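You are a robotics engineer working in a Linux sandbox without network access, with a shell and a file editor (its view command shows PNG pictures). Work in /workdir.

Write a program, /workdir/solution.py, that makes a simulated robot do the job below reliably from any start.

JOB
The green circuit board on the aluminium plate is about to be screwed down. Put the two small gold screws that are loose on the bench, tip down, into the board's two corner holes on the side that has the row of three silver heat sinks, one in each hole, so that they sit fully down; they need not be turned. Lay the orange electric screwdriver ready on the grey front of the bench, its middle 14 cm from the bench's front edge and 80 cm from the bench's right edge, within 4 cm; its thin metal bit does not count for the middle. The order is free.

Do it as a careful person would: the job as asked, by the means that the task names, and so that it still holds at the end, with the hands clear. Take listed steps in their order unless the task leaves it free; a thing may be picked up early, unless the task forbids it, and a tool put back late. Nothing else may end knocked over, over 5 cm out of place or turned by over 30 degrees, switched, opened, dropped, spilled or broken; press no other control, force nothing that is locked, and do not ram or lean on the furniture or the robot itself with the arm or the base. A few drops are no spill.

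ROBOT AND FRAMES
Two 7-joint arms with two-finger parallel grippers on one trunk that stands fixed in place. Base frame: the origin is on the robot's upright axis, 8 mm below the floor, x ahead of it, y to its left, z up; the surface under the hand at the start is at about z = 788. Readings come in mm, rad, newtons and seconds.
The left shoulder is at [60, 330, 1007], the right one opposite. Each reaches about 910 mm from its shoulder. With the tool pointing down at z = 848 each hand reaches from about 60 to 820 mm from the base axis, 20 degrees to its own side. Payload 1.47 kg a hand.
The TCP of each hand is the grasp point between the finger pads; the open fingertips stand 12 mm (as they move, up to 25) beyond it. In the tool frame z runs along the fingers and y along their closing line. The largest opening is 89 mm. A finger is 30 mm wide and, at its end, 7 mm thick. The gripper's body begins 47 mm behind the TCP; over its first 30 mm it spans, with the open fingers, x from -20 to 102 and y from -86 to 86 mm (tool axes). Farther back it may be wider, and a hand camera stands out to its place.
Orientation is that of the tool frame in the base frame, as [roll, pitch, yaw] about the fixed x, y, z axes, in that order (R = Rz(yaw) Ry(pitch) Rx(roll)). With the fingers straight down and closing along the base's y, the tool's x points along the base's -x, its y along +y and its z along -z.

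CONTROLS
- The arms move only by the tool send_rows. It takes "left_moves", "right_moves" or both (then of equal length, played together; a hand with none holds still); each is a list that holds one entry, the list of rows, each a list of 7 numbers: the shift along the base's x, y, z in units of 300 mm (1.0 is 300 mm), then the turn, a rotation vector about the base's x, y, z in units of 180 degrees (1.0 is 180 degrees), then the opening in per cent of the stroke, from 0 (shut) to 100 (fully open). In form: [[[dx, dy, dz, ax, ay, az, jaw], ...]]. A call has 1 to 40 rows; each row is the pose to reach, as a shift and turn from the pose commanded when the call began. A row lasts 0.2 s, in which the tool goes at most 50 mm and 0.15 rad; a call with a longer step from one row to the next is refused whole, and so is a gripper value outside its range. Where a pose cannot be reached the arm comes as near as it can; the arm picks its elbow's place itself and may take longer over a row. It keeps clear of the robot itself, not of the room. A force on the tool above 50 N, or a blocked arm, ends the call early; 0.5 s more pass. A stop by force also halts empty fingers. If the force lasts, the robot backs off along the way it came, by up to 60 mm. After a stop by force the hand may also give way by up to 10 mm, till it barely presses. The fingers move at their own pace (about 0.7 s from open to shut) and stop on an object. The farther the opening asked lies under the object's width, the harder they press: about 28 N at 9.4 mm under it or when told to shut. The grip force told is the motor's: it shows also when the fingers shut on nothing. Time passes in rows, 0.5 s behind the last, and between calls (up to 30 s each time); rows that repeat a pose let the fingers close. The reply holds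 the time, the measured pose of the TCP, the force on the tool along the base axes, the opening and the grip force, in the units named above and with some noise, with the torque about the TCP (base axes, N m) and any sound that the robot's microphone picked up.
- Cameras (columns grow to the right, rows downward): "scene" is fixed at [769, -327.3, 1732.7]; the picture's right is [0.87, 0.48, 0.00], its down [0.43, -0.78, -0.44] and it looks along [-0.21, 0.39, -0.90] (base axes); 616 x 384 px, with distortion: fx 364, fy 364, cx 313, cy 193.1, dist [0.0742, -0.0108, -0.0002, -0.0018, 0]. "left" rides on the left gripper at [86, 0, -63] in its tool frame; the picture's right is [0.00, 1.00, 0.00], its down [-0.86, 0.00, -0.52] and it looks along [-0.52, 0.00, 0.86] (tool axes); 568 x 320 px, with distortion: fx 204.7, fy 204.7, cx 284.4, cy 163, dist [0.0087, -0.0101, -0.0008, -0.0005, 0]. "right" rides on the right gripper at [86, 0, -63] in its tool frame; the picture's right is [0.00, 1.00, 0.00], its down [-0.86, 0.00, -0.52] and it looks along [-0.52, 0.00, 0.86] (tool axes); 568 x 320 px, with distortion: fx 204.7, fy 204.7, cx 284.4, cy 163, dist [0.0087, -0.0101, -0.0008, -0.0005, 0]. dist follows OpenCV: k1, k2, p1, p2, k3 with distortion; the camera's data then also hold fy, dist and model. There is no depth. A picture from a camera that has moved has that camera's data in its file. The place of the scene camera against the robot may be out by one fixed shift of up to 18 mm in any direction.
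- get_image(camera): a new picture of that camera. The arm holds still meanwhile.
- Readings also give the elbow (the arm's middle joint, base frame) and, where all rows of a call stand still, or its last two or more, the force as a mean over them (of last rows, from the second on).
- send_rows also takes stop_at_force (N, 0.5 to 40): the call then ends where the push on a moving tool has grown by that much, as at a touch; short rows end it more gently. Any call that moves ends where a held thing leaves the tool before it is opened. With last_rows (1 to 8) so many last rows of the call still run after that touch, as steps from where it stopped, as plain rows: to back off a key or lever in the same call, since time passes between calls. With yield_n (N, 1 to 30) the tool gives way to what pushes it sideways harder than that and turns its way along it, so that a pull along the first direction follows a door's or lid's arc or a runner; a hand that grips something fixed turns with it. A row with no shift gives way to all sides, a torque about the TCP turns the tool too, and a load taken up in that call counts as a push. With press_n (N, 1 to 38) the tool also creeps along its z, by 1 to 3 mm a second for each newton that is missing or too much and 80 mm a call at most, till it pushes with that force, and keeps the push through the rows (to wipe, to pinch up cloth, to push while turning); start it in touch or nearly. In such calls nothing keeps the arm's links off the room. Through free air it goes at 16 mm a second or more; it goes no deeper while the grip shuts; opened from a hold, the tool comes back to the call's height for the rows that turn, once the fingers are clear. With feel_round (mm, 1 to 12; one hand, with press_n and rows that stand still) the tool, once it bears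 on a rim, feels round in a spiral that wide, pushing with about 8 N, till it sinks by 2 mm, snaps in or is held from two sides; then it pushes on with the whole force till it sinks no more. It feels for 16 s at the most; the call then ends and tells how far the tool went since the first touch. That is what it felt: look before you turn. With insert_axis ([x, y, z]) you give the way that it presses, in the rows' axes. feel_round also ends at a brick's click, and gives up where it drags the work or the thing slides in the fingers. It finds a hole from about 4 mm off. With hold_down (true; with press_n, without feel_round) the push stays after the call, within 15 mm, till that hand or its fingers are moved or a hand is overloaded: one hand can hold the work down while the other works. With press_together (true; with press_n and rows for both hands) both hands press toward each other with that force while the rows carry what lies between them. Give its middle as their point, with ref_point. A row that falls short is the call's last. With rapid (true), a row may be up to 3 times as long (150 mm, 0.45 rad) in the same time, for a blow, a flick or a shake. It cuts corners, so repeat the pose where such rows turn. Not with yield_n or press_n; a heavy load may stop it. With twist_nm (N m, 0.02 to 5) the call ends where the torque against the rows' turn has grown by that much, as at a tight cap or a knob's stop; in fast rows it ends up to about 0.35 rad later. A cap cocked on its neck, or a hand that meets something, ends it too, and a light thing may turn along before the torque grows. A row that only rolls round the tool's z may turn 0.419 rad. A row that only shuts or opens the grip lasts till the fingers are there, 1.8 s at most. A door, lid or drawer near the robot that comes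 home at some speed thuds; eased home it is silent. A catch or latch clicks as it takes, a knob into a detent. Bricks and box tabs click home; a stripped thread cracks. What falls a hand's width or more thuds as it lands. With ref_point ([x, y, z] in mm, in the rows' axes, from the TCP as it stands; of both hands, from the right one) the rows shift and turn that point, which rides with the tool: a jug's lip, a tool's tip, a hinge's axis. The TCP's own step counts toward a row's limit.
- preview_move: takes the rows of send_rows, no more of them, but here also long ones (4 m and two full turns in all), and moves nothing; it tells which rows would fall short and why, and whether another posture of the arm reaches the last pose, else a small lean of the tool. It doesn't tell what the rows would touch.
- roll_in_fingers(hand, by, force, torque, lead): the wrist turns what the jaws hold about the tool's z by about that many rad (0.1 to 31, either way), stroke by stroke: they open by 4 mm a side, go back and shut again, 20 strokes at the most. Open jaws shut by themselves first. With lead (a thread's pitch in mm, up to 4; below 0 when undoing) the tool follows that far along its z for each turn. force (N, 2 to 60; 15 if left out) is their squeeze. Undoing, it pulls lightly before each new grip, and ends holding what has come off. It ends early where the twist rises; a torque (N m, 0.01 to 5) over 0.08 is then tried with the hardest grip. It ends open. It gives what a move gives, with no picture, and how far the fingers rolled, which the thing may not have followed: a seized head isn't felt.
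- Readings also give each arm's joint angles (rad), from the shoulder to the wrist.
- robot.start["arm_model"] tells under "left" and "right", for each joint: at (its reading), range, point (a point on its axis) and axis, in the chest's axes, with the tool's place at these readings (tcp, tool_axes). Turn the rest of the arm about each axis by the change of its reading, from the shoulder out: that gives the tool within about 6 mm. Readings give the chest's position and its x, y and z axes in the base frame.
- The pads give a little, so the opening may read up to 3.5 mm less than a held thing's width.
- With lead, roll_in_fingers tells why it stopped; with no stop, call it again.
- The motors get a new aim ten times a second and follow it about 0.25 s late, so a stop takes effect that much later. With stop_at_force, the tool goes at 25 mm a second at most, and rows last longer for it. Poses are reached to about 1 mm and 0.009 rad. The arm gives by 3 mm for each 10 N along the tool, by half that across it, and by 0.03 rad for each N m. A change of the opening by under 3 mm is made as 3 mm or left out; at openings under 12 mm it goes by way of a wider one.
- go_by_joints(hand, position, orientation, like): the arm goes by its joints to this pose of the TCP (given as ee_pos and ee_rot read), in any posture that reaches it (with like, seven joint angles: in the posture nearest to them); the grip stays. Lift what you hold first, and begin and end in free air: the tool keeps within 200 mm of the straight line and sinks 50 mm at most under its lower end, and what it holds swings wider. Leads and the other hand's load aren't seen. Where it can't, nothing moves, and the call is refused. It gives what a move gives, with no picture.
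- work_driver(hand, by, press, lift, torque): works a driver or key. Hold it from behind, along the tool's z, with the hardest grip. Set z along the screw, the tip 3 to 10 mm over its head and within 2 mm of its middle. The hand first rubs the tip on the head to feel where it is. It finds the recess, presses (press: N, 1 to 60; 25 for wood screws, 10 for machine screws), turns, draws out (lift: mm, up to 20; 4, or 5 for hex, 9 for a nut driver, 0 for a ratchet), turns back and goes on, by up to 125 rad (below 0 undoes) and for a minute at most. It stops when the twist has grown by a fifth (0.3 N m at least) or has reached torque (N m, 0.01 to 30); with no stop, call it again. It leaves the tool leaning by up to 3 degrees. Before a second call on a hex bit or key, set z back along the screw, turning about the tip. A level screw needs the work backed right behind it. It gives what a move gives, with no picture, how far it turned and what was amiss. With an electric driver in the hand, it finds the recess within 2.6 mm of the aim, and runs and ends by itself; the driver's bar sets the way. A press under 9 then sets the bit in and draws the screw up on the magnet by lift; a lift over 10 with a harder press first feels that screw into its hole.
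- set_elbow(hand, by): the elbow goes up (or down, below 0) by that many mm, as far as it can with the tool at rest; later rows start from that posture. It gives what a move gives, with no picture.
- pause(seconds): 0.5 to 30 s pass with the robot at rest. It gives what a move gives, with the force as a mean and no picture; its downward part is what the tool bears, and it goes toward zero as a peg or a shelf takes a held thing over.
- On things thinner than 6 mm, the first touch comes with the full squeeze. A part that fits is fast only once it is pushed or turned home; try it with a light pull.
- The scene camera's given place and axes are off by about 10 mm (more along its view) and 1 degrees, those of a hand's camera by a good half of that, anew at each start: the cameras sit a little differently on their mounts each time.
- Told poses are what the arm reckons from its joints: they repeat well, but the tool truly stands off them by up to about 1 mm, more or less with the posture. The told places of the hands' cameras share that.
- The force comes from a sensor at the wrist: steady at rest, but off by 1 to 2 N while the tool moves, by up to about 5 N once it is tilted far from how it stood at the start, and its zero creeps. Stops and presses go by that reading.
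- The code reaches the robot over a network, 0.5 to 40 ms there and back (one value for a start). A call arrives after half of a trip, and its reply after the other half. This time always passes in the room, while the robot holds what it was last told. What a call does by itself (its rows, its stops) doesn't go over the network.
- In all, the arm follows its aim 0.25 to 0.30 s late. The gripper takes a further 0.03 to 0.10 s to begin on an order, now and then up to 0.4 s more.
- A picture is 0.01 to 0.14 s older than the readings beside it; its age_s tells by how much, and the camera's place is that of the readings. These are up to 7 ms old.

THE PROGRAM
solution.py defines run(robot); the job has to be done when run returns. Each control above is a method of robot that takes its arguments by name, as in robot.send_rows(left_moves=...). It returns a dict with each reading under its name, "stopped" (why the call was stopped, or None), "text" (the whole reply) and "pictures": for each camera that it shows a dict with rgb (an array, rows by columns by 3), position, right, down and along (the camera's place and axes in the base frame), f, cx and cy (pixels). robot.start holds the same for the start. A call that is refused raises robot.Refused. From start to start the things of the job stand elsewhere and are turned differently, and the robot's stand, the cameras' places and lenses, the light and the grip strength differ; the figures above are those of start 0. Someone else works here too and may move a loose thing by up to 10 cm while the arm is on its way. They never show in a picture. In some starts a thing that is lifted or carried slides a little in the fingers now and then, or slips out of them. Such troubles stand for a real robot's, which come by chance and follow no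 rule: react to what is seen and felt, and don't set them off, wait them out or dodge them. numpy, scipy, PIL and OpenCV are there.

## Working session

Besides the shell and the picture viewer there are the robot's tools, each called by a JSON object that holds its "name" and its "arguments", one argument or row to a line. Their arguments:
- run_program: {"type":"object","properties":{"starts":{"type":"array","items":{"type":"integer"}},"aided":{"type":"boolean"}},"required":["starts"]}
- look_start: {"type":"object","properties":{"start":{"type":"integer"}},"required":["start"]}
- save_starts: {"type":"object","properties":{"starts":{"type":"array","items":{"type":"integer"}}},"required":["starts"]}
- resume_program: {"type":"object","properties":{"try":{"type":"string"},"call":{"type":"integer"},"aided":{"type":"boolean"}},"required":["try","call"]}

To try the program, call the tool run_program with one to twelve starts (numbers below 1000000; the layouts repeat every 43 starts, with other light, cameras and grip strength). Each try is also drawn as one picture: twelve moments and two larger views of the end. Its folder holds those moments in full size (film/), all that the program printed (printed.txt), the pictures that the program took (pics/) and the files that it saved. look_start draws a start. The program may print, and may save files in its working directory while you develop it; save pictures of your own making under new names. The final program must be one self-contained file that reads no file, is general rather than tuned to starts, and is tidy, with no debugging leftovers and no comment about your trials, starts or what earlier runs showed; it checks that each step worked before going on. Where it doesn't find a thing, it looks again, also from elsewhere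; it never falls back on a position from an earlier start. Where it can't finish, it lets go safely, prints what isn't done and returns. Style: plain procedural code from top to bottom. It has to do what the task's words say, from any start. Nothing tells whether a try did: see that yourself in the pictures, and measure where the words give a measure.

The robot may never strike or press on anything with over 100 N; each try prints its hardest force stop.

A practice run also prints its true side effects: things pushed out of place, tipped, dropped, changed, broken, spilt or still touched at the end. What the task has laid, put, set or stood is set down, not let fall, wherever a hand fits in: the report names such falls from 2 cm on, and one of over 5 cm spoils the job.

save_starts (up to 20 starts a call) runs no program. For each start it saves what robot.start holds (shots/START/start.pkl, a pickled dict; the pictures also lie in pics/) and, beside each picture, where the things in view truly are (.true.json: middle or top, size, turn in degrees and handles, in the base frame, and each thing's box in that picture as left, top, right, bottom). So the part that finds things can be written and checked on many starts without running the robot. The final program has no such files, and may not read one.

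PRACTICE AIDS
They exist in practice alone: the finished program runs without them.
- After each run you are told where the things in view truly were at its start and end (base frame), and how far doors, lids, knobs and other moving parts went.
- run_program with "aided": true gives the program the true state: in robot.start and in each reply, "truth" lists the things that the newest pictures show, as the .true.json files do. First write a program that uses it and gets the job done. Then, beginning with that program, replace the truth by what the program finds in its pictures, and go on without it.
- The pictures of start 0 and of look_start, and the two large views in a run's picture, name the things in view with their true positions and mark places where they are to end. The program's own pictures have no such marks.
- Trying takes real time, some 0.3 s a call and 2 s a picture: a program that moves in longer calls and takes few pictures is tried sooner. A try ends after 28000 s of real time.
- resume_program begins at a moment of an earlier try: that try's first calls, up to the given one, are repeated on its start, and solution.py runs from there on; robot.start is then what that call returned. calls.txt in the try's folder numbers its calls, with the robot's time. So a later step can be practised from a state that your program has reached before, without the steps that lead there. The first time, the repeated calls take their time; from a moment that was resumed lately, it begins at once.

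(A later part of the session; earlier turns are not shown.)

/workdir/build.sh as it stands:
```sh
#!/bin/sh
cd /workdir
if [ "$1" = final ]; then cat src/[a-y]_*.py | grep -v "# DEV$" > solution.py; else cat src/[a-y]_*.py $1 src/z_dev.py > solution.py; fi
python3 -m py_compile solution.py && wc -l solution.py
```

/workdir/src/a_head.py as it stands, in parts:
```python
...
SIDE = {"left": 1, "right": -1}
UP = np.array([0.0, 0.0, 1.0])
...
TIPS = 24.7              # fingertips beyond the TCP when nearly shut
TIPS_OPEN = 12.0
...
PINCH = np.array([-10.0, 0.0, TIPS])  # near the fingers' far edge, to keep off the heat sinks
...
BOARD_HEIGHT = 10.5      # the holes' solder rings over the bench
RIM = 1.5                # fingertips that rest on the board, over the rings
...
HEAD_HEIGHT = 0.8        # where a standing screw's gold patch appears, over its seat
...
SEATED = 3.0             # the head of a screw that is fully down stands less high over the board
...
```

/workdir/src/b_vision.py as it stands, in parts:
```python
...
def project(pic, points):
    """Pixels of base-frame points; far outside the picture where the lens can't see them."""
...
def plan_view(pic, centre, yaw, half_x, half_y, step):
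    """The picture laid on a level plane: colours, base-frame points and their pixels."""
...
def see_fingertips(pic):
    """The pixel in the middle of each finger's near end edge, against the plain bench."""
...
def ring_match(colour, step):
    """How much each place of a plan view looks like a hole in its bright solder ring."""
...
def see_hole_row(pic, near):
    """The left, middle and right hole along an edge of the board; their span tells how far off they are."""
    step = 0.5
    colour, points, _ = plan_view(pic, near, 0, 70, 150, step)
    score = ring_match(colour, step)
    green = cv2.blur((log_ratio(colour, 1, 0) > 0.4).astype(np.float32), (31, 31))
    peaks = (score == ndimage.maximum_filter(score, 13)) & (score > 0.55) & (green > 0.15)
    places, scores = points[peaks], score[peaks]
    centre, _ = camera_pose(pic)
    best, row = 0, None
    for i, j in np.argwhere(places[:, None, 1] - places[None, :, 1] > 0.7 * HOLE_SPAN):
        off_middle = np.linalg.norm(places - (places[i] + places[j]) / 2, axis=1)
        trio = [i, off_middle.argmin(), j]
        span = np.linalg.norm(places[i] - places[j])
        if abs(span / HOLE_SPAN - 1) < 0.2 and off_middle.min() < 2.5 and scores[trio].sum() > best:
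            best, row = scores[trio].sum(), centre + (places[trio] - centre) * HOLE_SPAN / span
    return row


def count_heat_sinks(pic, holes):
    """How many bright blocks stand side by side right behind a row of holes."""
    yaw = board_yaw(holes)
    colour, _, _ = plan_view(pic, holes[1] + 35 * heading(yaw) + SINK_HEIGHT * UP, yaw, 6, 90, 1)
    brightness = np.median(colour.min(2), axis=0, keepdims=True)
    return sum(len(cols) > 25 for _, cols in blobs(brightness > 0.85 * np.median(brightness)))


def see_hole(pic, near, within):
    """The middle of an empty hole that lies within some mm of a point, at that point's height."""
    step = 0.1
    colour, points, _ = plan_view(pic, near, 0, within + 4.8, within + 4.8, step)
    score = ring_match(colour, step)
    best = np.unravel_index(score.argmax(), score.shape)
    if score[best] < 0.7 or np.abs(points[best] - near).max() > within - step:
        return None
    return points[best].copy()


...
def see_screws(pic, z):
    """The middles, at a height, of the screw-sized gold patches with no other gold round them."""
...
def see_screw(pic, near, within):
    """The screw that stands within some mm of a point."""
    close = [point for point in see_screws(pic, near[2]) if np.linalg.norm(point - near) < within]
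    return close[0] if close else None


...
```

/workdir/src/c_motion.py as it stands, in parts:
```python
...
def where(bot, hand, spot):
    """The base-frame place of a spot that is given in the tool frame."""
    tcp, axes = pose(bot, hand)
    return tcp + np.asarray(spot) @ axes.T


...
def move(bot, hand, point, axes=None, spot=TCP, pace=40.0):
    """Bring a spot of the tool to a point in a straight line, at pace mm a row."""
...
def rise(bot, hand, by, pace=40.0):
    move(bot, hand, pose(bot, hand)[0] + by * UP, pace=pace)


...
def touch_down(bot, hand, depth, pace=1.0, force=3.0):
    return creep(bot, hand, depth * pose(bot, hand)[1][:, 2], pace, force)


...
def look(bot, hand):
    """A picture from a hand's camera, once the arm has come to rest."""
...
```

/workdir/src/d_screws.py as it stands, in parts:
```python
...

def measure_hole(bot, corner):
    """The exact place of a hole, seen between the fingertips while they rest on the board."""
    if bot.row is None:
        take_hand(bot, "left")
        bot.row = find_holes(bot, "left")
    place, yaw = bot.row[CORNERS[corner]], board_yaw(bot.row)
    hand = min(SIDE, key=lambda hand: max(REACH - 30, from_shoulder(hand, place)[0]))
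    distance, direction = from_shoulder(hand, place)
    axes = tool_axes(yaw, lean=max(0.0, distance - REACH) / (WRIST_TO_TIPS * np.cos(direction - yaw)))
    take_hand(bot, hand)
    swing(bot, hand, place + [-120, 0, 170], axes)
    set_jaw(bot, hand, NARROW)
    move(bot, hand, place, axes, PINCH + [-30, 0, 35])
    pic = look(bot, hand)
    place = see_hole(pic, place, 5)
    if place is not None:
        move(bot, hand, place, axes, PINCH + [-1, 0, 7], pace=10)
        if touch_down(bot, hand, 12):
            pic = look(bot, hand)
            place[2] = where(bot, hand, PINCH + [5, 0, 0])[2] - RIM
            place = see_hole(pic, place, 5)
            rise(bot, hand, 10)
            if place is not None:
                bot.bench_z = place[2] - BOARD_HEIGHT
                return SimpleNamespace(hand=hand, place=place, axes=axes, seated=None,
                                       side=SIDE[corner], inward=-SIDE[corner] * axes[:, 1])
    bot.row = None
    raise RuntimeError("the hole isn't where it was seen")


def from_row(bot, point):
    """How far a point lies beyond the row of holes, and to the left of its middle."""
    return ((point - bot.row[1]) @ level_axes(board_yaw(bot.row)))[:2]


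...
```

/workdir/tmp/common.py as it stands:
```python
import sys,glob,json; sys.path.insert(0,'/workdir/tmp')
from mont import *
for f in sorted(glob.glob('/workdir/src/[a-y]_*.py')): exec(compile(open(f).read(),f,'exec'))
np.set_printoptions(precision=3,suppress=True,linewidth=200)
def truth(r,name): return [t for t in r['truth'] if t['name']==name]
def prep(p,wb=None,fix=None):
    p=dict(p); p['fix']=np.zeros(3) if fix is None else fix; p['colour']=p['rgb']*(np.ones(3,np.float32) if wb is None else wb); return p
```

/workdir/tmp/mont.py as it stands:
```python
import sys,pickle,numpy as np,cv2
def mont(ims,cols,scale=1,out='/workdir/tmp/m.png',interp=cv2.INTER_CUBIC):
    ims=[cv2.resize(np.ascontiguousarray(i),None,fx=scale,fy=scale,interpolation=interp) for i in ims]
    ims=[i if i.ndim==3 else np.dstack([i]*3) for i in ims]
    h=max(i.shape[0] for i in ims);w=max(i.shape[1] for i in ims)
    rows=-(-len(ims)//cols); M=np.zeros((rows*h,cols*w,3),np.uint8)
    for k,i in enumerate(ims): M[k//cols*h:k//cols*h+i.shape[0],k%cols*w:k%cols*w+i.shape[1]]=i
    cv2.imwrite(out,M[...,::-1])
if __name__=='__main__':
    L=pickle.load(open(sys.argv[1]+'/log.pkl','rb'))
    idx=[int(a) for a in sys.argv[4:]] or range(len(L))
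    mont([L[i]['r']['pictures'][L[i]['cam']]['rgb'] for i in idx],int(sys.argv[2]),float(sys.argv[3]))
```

```bash
cd /workdir && cat > tmp/q.py <<'E'
exec(open('/workdir/tmp/common.py').read())
L,ST=pickle.load(open('/workdir/runs/027_start56/log.pkl','rb'))
l=L[125]; cam=l['cam']; print(cam, ST['fix'], ST['gain'])
pic=prep(l['r']['pictures'][cam],ST['gain'][cam],ST['fix'][cam])
near=np.array([688.41, -15.59, 782.82])
print([ (t['name'],t.get('top')) for t in l['r']['truth'] if 'hole' in t['name']])
for within in (5,8,12):
    colour, points, _ = plan_view(pic, near, 0, within + 4.8, within + 4.8, .1)
    score = ring_match(colour, .1)
    best = np.unravel_index(score.argmax(), score.shape)
    print(within,score[best],points[best])
im=cv2.resize(pic['rgb'],None,fx=2,fy=2,interpolation=cv2.INTER_CUBIC)
u=project(pic,near)*2; cv2.circle(im,tuple(u.astype(int)),3,(255,0,0),1)
from PIL import Image; Image.fromarray(im).save('/workdir/tmp/m.png')
E
python3 tmp/q.py
```

```text
right {'left': array([-9.251,  1.162, -3.858]), 'right': array([ 3.591, -1.64 , -1.685])} {'left': array([1.107, 1.003, 0.91 ], dtype=float32), 'right': array([1.146, 0.997, 0.889], dtype=float32)}
[('near left screw hole', [665.0, 149.0, 781.0]), ('near right screw hole', [689.0, -16.0, 781.0])]
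5 0.48458162 [683.41 -16.59 782.82]
8 0.89121747 [682.31 -16.69 782.82]
12 0.89121747 [682.31 -16.69 782.82]
```

View /workdir/tmp/m.png

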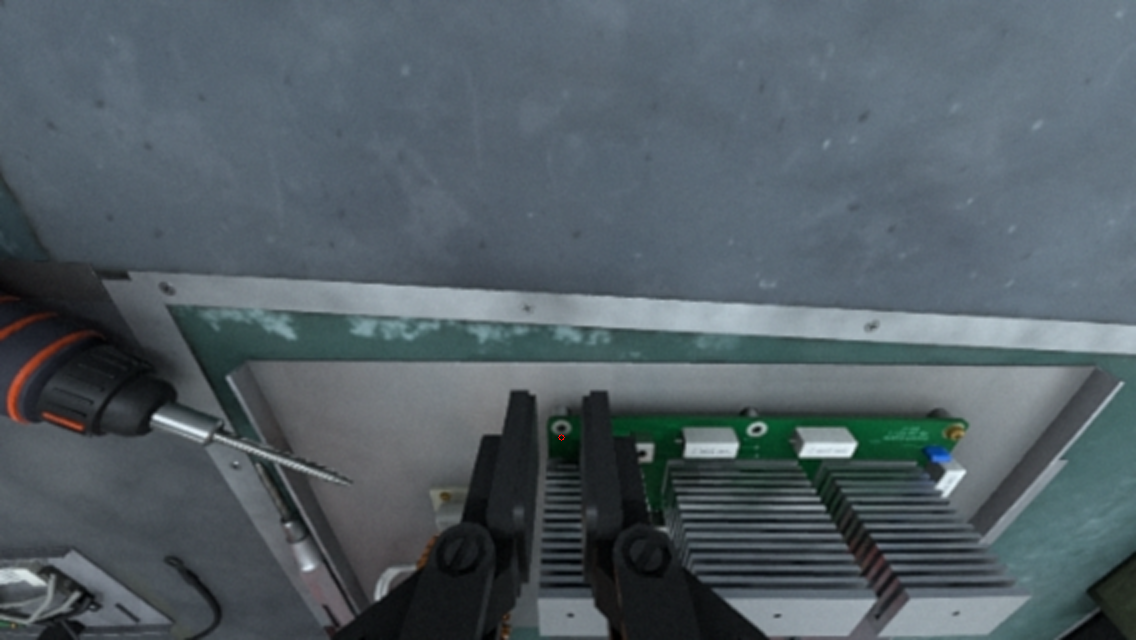

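```bash
cd /workdir && cat > tmp/q.py <<'E'
exec(open('/workdir/tmp/common.py').read())
L,ST=pickle.load(open('/workdir/runs/027_start56/log.pkl','rb'))
ims=[]
for i,tips in((115,TIPS_OPEN),(118,TIPS),(125,TIPS)):
    l=L[i]; cam=l['cam']
    pic=prep(l['r']['pictures'][cam],ST['gain'][cam],ST['fix'][cam])
    bot=SimpleNamespace(now=l['last']); half=l['last'][cam+'_width']/2+4.5
    c=where(bot,cam,[[15,-half,tips],[15,half,tips]])
    s=see_fingertips(pic); print(i,s,project(pic,c),project({**pic,'fix':np.zeros(3)},c))
    im=cv2.resize(pic['rgb'],None,fx=3,fy=3,interpolation=cv2.INTER_CUBIC)
    for u in project(pic,c): cv2.circle(im,tuple((u*3+1).astype(int)),3,(255,0,0),1)
    if s is not None:
        for u in s: cv2.circle(im,tuple((u*3+1).astype(int)),2,(0,255,0),1)
    ims.append(im[450:750,450:1250])
mont(ims,1)
E
python3 tmp/q.py
```

```text
115 [[180.886 210.753]
 [375.699 212.45 ]] [[180.904 211.555]
 [375.845 211.266]] [[186.48  209.036]
 [384.655 208.745]]
118 [[259.303 194.664]
 [298.949 194.758]] [[259.391 194.948]
 [298.679 194.894]] [[265.587 192.428]
 [305.462 192.374]]
125 [[259.326 194.577]
 [298.977 194.849]] [[259.648 195.159]
 [298.909 195.163]] [[265.844 192.644]
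 [305.69  192.65 ]]
```

View /workdir/tmp/m.png

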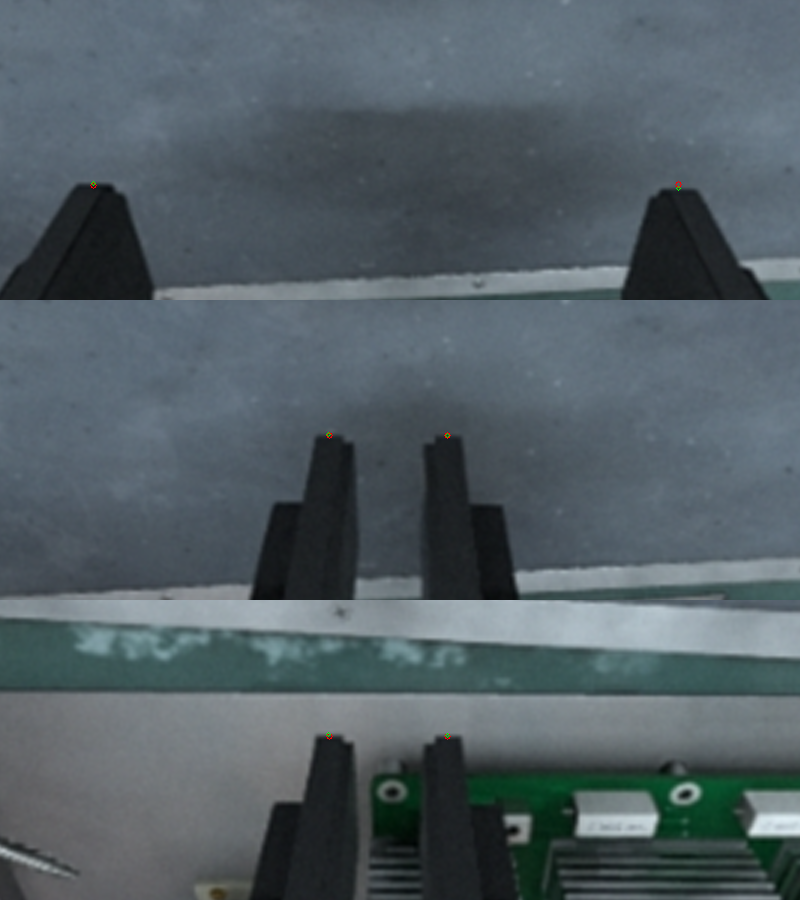

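```bash
cd /workdir && cat > tmp/q.py <<'E'
exec(open('/workdir/tmp/common.py').read())
np.set_printoptions(precision=1)
for d in sorted(glob.glob('/workdir/runs/02[0-9]_start*')):
    try: L,ST=pickle.load(open(d+'/log.pkl','rb'))
    except Exception: continue
    if 'fix' not in ST: continue
    out=[]
    for i,l in enumerate(L):
        if l['name']=='get_image' and l['st'].endswith('measure_hole>look') and 'truth' in l['r']:
            cam=l['cam']; pic=prep(l['r']['pictures'][cam],ST['gain'][cam],ST['fix'][cam])
            bot=SimpleNamespace(now=l['last']); P=where(bot,cam,PINCH)
            H=[np.array(t['top']) for t in l['r']['truth'] if 'hole' in t['name']]
            if not H: continue
            h=min(H,key=lambda h:np.linalg.norm(h-P))
            s=see_hole(pic,h,12)
            out.append(f"{cam[0]}{P[2]-h[2]:.0f}:{None if s is None else (s-h)[:2]}")
    print(d.split('/')[-1],' '.join(out[:4]))
E
python3 tmp/q.py | tail -42
```

```text
020_start0 l36:[2.1 0.4] l3:[2.4 1. ] l36:[2.2 0.3] l4:[2.7 0.8]
020_start1 l36:[0.1 0. ] l3:[-0.2  0.2] r35:[-1.6  0.1] r2:[-1.1  0.3]
020_start2 l36:[ 2.6 -0.4] l3:[ 1.9 -0.1] r35:[-0.8  1.2] r2:[-0.4  1.1]
020_start4 l37:[ 2.  -0.3] l3:[1.9 0.3] r37:[3.  0.5] r4:[2.9 0.4]
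020_start5 l35:[ 0.9 -0.2] l3:[ 0.9 -0.2] r36:[-0.7 -0.1] r2:[-0.9 -0.3]
020_start6 l36:[1.8 0.7] l3:[2.1 0.7] l36:[2.  0.1] l3:[1.9 0.3]
022_start129 l37:[ 1.7 -1. ] l3:[ 2.1 -0.1] l37:[ 2.1 -0.6] l3:[ 1.6 -0.1]
022_start138 l37:[1.6 0.2] l4:[1.4 0. ] l32:[3.1 0.1] l4:[ 3.3 -0.1]
022_start14 l37:[2.5 3. ] l5:[3.7 2.9] l37:[3.5 3.1] l5:[5.1 2.6]
022_start16 l36:[-0.9  0.5] l3:[-0.1  0.2] r34:[3.  0.3] r4:None
022_start172 l36:[2.2 0.3] l4:[1.9 0.4] l36:[1.9 0.3] l4:[1.8 0.6]
022_start43 l37:[ 1.7 -0.1] l4:[ 2.2 -0.1] l35:[ 1.7 -0.5] l4:[ 2.6 -0.5]
022_start52 l37:[0.6 0. ] l3:[0.6 0.2] l31:[ 2.3 -0.3] l4:[2.2 0.1]
022_start57 l36:[-0.1  0.6] l3:[0.9 0.8] l36:[0.3 0.4] l3:[1.4 1.1]
022_start59 l38:[3.3 0.5] l4:[2.4 0.6] r37:[4.  0.2] r4:[4.1 0.7]
022_start86 l37:[1.5 0. ] l3:[ 2.1 -0.1] l36:[1.1 0.2] l3:[1.3 0. ]
022_start9 l34:[-1.2 -0.5] l2:[-1.8  0.1] l29:[-1.5 -0.5] l2:[-1.3 -0.2]
022_start95 l36:[-0.4 -0.4] l3:None l36:[-0.5 -0.6] l3:None
024_start102 l38:[0.9 0. ] l4:[1.6 0.1] r35:[ 1.8 -0.4] r4:[ 2.8 -0.2]
024_start138 l36:[1.5 0. ] l4:[ 1.3 -0.1] l31:[ 3.5 -0.1] l5:[ 3.3 -0.1]
024_start145 l36:[0.2 0.1] l3:[0.7 0.4] r36:[1.8 0.9] r4:[1.5 0.7]
024_start16 l35:[-1.   0.5] l3:[0.3 0.3] r34:[2.8 0.1] r4:[3.3 0.2]
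024_start181 l36:[1.3 1. ] l3:[1.  0.4] l37:[0.6 1. ] l3:[0.7 0.7]
024_start224 l37:[3.8 0.4] l3:[2.5 0.7] l37:[3. 0.] l4:[2.5 0.3]
024_start267 l36:[1.3 0.4] l3:[1.2 0.7] l36:[1.1 0.1] l3:[0.6 0.3]
024_start43 l37:[2.4 0. ] l4:[2.7 0. ] l36:[2.2 0. ] l4:[2.8 0.1]
024_start52 l36:[ 1.1 -0.1] l3:[0.9 0.2] l31:[ 2.1 -0.3] l3:[2.2 0.2]
024_start86 l36:[1.3 0. ] l3:[ 1.6 -0.3] l36:[1.1 0. ] l3:[ 1.2 -0.1]
024_start9 l36:[-0.4 -0.3] l2:[-0.6  0.3] l30:[-0.4 -0.1] l2:[-0.5  0.1]
024_start95 l37:[-0.3 -0.4] l3:[0.  0.8] l31:[ 1.6 -0.6] l4:[2.2 0.1]
027_start43 l36:[ 1.9 -0.1] l3:[2.5 0. ] l35:[ 1.8 -0.2] l4:[ 2.6 -0.1]
027_start46 l36:[0.8 1.2] l3:[1.  1.5] l36:[1.2 1.1] l3:[1.2 1.3]
027_start47 l36:[ 0.2 -0.3] l3:[ 0.5 -0.4] r36:[-1.2  0.8] r3:[-0.3  0.4]
027_start50 l35:[-0.2 -0.4] l3:[ 0.3 -0.1] l35:[-0.4 -1. ] l3:[ 0.  -0.7]
027_start51 l36:[ 0.2 -0.9] l2:[ 0.9 -0.5] r35:[ 1.2 -0.5] r3:[ 0.7 -1. ]
027_start54 l36:[1.1 0.4] l3:[1.6 0.5] r35:[ 1.9 -0.1] r3:[2.6 0.2]
027_start55 l36:[ 1.3 -1.5] l3:[ 1.2 -1. ] r37:[ 1.7 -1.6] r3:[ 1.4 -1.1]
027_start56 l37:[1.4 0.3] l4:[2.5 0. ] r37:[-4.9 -0.5]
027_start58 l36:[2.3 1.1] l3:[1.8 0.8] r37:[1.3 0. ] r4:[1.7 0.1]
027_start60 l37:[2.7 0.6] l3:[2.2 0.5] r38:[1.7 0.2] r3:[1.6 0.1]
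027_start61 l36:[2.6 0.4] l3:[2.5 0.2] l36:[2.3 0.4] l3:[2.4 0.3]
027_start62 l37:[ 3.2 -1.6] l3:[ 2.4 -0.4] r37:[2.3 0. ] r4:[2.2 0.1]
```

```bash
cd /workdir && cat > tmp/q.py <<'E'
exec(open('/workdir/tmp/common.py').read())
np.set_printoptions(precision=1)
ims=[]
for d in ('022_start95','022_start16','024_start95','022_start14'):
    L,ST=pickle.load(open('/workdir/runs/'+d+'/log.pkl','rb'))
    for i,l in enumerate(L):
        if l['name']=='get_image' and l['st'].endswith('measure_hole>look') and 'truth' in l['r']:
            cam=l['cam']; pic=prep(l['r']['pictures'][cam],ST['gain'][cam],ST['fix'][cam])
            bot=SimpleNamespace(now=l['last']); P=where(bot,cam,PINCH)
            H=[np.array(t['top']) for t in l['r']['truth'] if 'hole' in t['name']]
            h=min(H,key=lambda h:np.linalg.norm(h-P))
            if P[2]-h[2]>10: continue
            colour, points, _ = plan_view(pic, h+[0,0,1.5], 0, 14.8, 14.8, .1)
            score = ring_match(colour, .1)
            best = np.unravel_index(score.argmax(), score.shape)
            print(d,i,score[best],points[best]-h)
            ims.append(np.ascontiguousarray(colour.clip(0,255).astype(np.uint8)))
mont(ims[:12],4)
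L,ST=pickle.load(open('/workdir/runs/027_start56/log.pkl','rb'))
for i,l in enumerate(L):
    if l['name']=='get_image' and l['cam']=='right' and i<126:
        cam='right'; pic=prep(l['r']['pictures'][cam],ST['gain'][cam],ST['fix'][cam])
        for t in l['r']['truth']:
            if t['name']=='board screw':
                c=np.array(t['centre'])+[0,0,3.5]; s=see_screw(pic,c,25)
                print(i,pic['position'],c,None if s is None else (s-c, project(pic,s)-project(pic,c)))
print({k:v for k,v in pic.items() if k not in('rgb','colour')})
E
python3 tmp/q.py | tail -42
```

```text
022_start95 36 0.6455703 [-1.2 -0.1  1.5]
022_start95 62 0.7159505 [-1.6 -0.1  1.5]
022_start95 129 0.9176712 [-0.1 -0.5  1.5]
022_start16 33 0.85420775 [-1.9 -0.1  1.5]
022_start16 115 0.71253794 [1.4 0.  1.5]
024_start95 36 0.76940066 [-1.6  0.7  1.5]
024_start95 107 0.9029755 [0.1 0.  1.5]
022_start14 33 0.8415635 [1.9 2.7 1.5]
022_start14 102 0.7859113 [3.4 2.4 1.5]
110 [ 323.1   99.  1031.9] [665.  149.  783.5] (array([-11. ,  -1.9,   0. ]), array([-0.5, -3.3]))
115 [404.5  62.7 935.4] [665.  149.  783.5] (array([-8.5, -3.1,  0. ]), array([-1.3, -3.8]))
115 [404.5  62.7 935.4] [481.   55.  773.5] (array([-4. ,  0.9,  0. ]), array([ 0.8, -4.2]))
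118 [404.5  62.7 935.4] [665.  149.  783.5] (array([-8.3, -3.2,  0. ]), array([-1.5, -3.7]))
118 [404.5  62.7 935.4] [481.   55.  773.5] (array([-4. ,  0.9,  0. ]), array([ 0.9, -4.2]))
125 [563.2 -33.1 905.5] [665.  149.  783.5] (array([-2.9, -4. ,  0. ]), array([-2.2, -2.9]))
{'position': array([563.2, -33.1, 905.5]), 'right': array([-0.1,  1. , -0. ]), 'down': array([0.8, 0.1, 0.5]), 'along': array([ 0.5,  0.1, -0.9]), 'f': 204.7, 'cx': 284.4, 'cy': 163.0, 'fy': 204.7, 'dist': array([ 0., -0., -0., -0.,  0.]), 'model': 'radial', 'age_s': 0.046, 'fix': array([ 3.6, -1.6, -1.7])}
```

View /workdir/tmp/m.png

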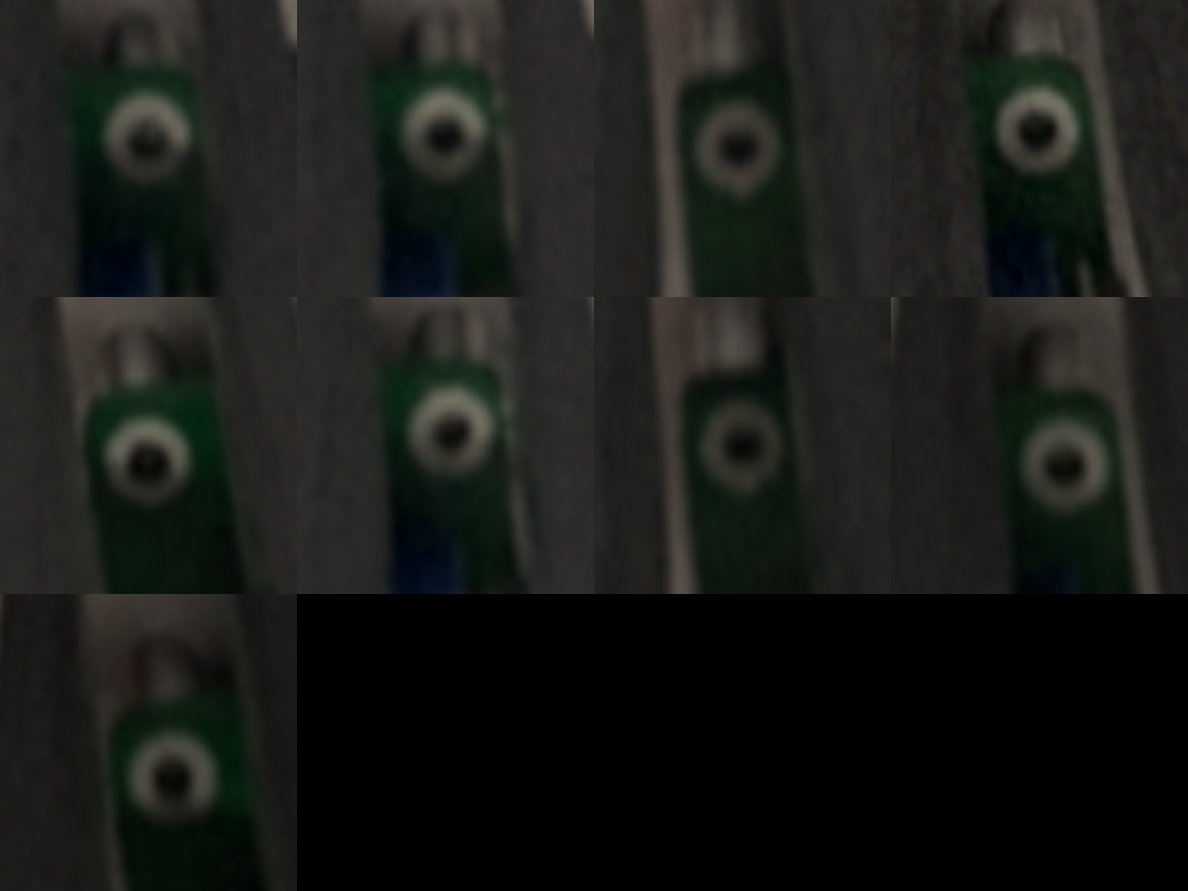

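```bash
cd /workdir && cat > tmp/q.py <<'E'
exec(open('/workdir/tmp/common.py').read())
np.set_printoptions(precision=2)
def rm2(colour, step, sig, lg):
    reach = round(4.8 / step)
    radius = np.hypot(*np.mgrid[-reach:reach + 1, -reach:reach + 1]) * step
    ring = cv2.GaussianBlur(((radius > 2) & (radius < 4)).astype(np.float32), (0, 0), 0.5 / step)
    red=colour[...,0]+8
    if sig: red=red/cv2.GaussianBlur(red,(0,0),sig/step)
    if lg: red=np.log(red)
    score = cv2.matchTemplate(red.copy(), ring, cv2.TM_CCOEFF_NORMED, mask=(radius < 4.8).astype(np.float32))
    return np.pad(np.where(np.abs(score) <= 1, score, 0), reach)
V=[(0,0),(0,1),(3,0),(3,1),(2,0),(2,1)]
R={}
for d in sorted(glob.glob('/workdir/runs/02[0-9]_start*')):
    try: L,ST=pickle.load(open(d+'/log.pkl','rb'))
    except Exception: continue
    if 'fix' not in ST: continue
    for i,l in enumerate(L):
        if l['name']=='get_image' and (l['st'].endswith('measure_hole>look') or l['st'].endswith('tend_hole>look')) and 'truth' in l['r']:
            cam=l['cam']; pic=prep(l['r']['pictures'][cam],ST['gain'][cam],ST['fix'][cam])
            bot=SimpleNamespace(now=l['last']); P=where(bot,cam,PINCH)
            H=[np.array(t['top']) for t in l['r']['truth'] if 'hole' in t['name']]
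            S=[np.array(t['centre']) for t in l['r']['truth'] if t['name']=='board screw']
            if not H+S: continue
            h=min(H+S,key=lambda h:np.linalg.norm(h-P))
            if np.linalg.norm(h-P)>60: continue
            full=any(np.linalg.norm(s-h)<8 for s in S)
            key='full' if full else 'touch' if P[2]-h[2]<8 else 'mid' if P[2]-h[2]<22 else 'high'
            colour, points, _ = plan_view(pic, h+[0,0,1.5], 0, 16.8, 16.8, .1)
            row=[]
            for v in V:
                score = rm2(colour, .1,*v)
                best = np.unravel_index(score.argmax(), score.shape)
                other=score[np.linalg.norm(points-points[best],axis=2)>3].max()
                row.append([score[best],other,*(points[best]-h)[:2]])
            R.setdefault(key,[]).append(row)
for k,r in R.items():
    r=np.array(r); print(k,len(r))
    for j,v in enumerate(V):
        dd=r[:,j,2:]-r[:,0,2:]
        print('  ',v,np.percentile(r[:,j,0],[0,5,50,95,100]),'other',r[:,j,1].max().round(2),'d',dd.mean(0),dd.std(0))
E
python3 tmp/q.py | tail -42
```

```text
high 85
   (0, 0) [0.74 0.83 0.92 0.95 0.97] other 0.47 d [0. 0.] [0. 0.]
   (0, 1) [0.75 0.82 0.88 0.92 0.94] other 0.48 d [ 0.03 -0.  ] [0.04 0.02]
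   (3, 0) [0.79 0.81 0.86 0.92 0.95] other 0.5 d [ 0.14 -0.01] [0.06 0.19]
   (3, 1) [0.75 0.76 0.81 0.86 0.91] other 0.5 d [ 0.15 -0.01] [0.06 0.16]
   (2, 0) [0.75 0.77 0.83 0.91 0.95] other 0.53 d [ 0.13 -0.01] [0.06 0.15]
   (2, 1) [0.71 0.73 0.77 0.83 0.88] other 0.53 d [ 0.14 -0.01] [0.07 0.14]
touch 84
   (0, 0) [0.65 0.73 0.85 0.92 0.93] other 0.5 d [0. 0.] [0. 0.]
   (0, 1) [0.65 0.74 0.83 0.88 0.9 ] other 0.5 d [ 0.05 -0.  ] [0.05 0.03]
   (3, 0) [0.76 0.82 0.89 0.92 0.93] other 0.54 d [ 0.12 -0.02] [0.05 0.1 ]
   (3, 1) [0.74 0.79 0.83 0.88 0.89] other 0.56 d [ 0.16 -0.02] [0.07 0.09]
   (2, 0) [0.77 0.81 0.86 0.91 0.92] other 0.56 d [ 0.13 -0.03] [0.06 0.11]
   (2, 1) [0.73 0.76 0.81 0.86 0.88] other 0.58 d [ 0.17 -0.03] [0.08 0.1 ]
mid 23
   (0, 0) [0.9  0.91 0.94 0.96 0.97] other 0.4 d [0. 0.] [0. 0.]
   (0, 1) [0.85 0.86 0.9  0.93 0.95] other 0.39 d [0. 0.] [0.   0.04]
   (3, 0) [0.85 0.87 0.9  0.92 0.93] other 0.47 d [ 0.11 -0.03] [0.05 0.12]
   (3, 1) [0.78 0.8  0.86 0.89 0.9 ] other 0.45 d [ 0.11 -0.03] [0.05 0.11]
   (2, 0) [0.82 0.84 0.87 0.9  0.91] other 0.47 d [ 0.07 -0.03] [0.06 0.12]
   (2, 1) [0.74 0.77 0.83 0.87 0.87] other 0.47 d [ 0.08 -0.03] [0.06 0.12]
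full 70
   (0, 0) [0.3  0.31 0.36 0.43 0.51] other 0.39 d [0. 0.] [0. 0.]
   (0, 1) [0.34 0.36 0.41 0.47 0.53] other 0.43 d [-1.65 -1.01] [4.91 6.37]
   (3, 0) [0.34 0.37 0.43 0.5  0.58] other 0.45 d [-1.79 -0.95] [5.51 5.66]
   (3, 1) [0.36 0.39 0.45 0.52 0.58] other 0.46 d [-2.1 -0.8] [5.39 6.42]
   (2, 0) [0.37 0.43 0.51 0.58 0.64] other 0.5 d [-1.92 -0.99] [5.5  6.77]
   (2, 1) [0.4  0.43 0.51 0.58 0.62] other 0.49 d [-2.07 -0.99] [5.64 7.03]
```

```bash
cd /workdir && python3 - <<'E'
import re
p='src/b_vision.py'; s=open(p).read()
s=s.replace('''    """The left, middle and right hole along an edge of the board; their span tells how far off they are."""''','''    """The left, middle and right hole along an edge of the board; their span gives their distance."""''')
s=s.replace('''    places, scores = points[peaks], score[peaks]
    centre, _''','''    filled = [screw - SEATED * UP for screw in see_screws(pic, near[2] + SEATED)]
    places, scores = np.vstack([points[peaks], *filled]), np.append(score[peaks], [0.5] * len(filled))
    centre, _''')
s=s.replace("if score[best] < 0.7 or","if score[best] < 0.55 or")
open(p,'w').write(s)
p='src/d_screws.py'; s=open(p).read()
old=s[s.index("    move(bot, hand, place, axes, PINCH + [-30, 0, 35])\n    pic = look(bot, hand)\n    place = see_hole"):s.index("def from_row")]
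new='''    move(bot, hand, place, axes, PINCH + [-30, 0, 35])
    place = follow_hole(bot, look(bot, hand), place, 12)
    move(bot, hand, place, axes, PINCH + [-1, 0, 10], pace=10)
    if not touch_down(bot, hand, 16):
        raise RuntimeError("the fingers didn't find the board beside the hole")
    pic = look(bot, hand)
    place[2] = where(bot, hand, PINCH + [5, 0, 0])[2] - RIM
    rise(bot, hand, 10)
    place = follow_hole(bot, pic, place, 8)
    bot.bench_z = place[2] - BOARD_HEIGHT
    return SimpleNamespace(hand=hand, place=place, axes=axes, seated=None,
                           side=SIDE[corner], inward=-SIDE[corner] * axes[:, 1])


'''
s=s.replace(old,new)
s=s.replace('''def measure_hole(bot, corner):''','''def follow_hole(bot, pic, place, within):
    """A hole's place anew. Where it is gone, the whole row will be sought again."""
    for see, height in ((see_hole, 0), (see_screw, RIM + HEAD_HEIGHT)):
        seen = see(pic, place + height * UP, within)
        if seen is not None:
            return seen - height * UP
    bot.row = None
    raise RuntimeError("the hole isn't where it was seen")


def measure_hole(bot, corner):''')
open(p,'w').write(s)
E
grep -n "bot.row" src/*.py
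cat > tmp/q.py <<'E'
exec(open('/workdir/tmp/common.py').read())
np.set_printoptions(precision=1)
L,ST=pickle.load(open('/workdir/runs/027_start56/log.pkl','rb'))
n=0
for i,l in enumerate(L):
    if l['name']=='get_image' and l['st'].endswith('find_holes>look'):
        cam=l['cam']; pic=prep(l['r']['pictures'][cam],ST['gain'][cam],ST['fix'][cam])
        r=see_hole_row(pic,np.array([680,66,785.])); print(i,None if r is None else (r.ravel(),count_heat_sinks(pic,r))); n+=1
        if n>6: break
E
python3 tmp/q.py
```

```text
src/d_screws.py:28:    bot.row = None
src/d_screws.py:34:    if bot.row is None:
src/d_screws.py:36:        bot.row = find_holes(bot, "left")
src/d_screws.py:37:    place, yaw = bot.row[CORNERS[corner]], board_yaw(bot.row)
src/d_screws.py:60:    return ((point - bot.row[1]) @ level_axes(board_yaw(bot.row)))[:2]
src/d_screws.py:80:    hand, yaw = hole.hand, board_yaw(bot.row)
src/d_screws.py:82:        over = bot.row[1] + level_axes(yaw) @ [ahead, aside, 170]
src/d_screws.py:135:    hand, upright = hole.hand, tool_axes(board_yaw(bot.row))
22 (array([665. , 150.4, 782.8, 676.7,  66.7, 782.8, 688.3, -15. , 782.8]), 3)
25 (array([666.2, 150. , 783. , 677.4,  66.2, 783. , 688.1, -15.6, 783. ]), 2)
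137 (array([664.8, 149.3, 781.4, 678. ,  66.7, 781.4, 689.2, -15.9, 781.4]), 3)
140 (array([665.2, 149.3, 780.9, 678.3,  66.5, 780.9, 690.2, -15.8, 780.9]), 3)
143 (array([664.1, 149. , 782. , 677.5,  66.6, 782. , 689.2, -16.1, 782. ]), 3)
151 (array([664.6, 149.3, 781.4, 678. ,  66.7, 781.4, 689.3, -15.8, 781.4]), 3)
154 (array([664.7, 149. , 781.2, 678. ,  66.5, 781.2, 689.8, -16.1, 781.2]), 3)
```

```bash
cd /workdir && sed -i 's/^    bot.row = None$/    bot.row, bot.holes = None, {}/' src/d_screws.py && ./build.sh
```

```text
848 solution.py
```

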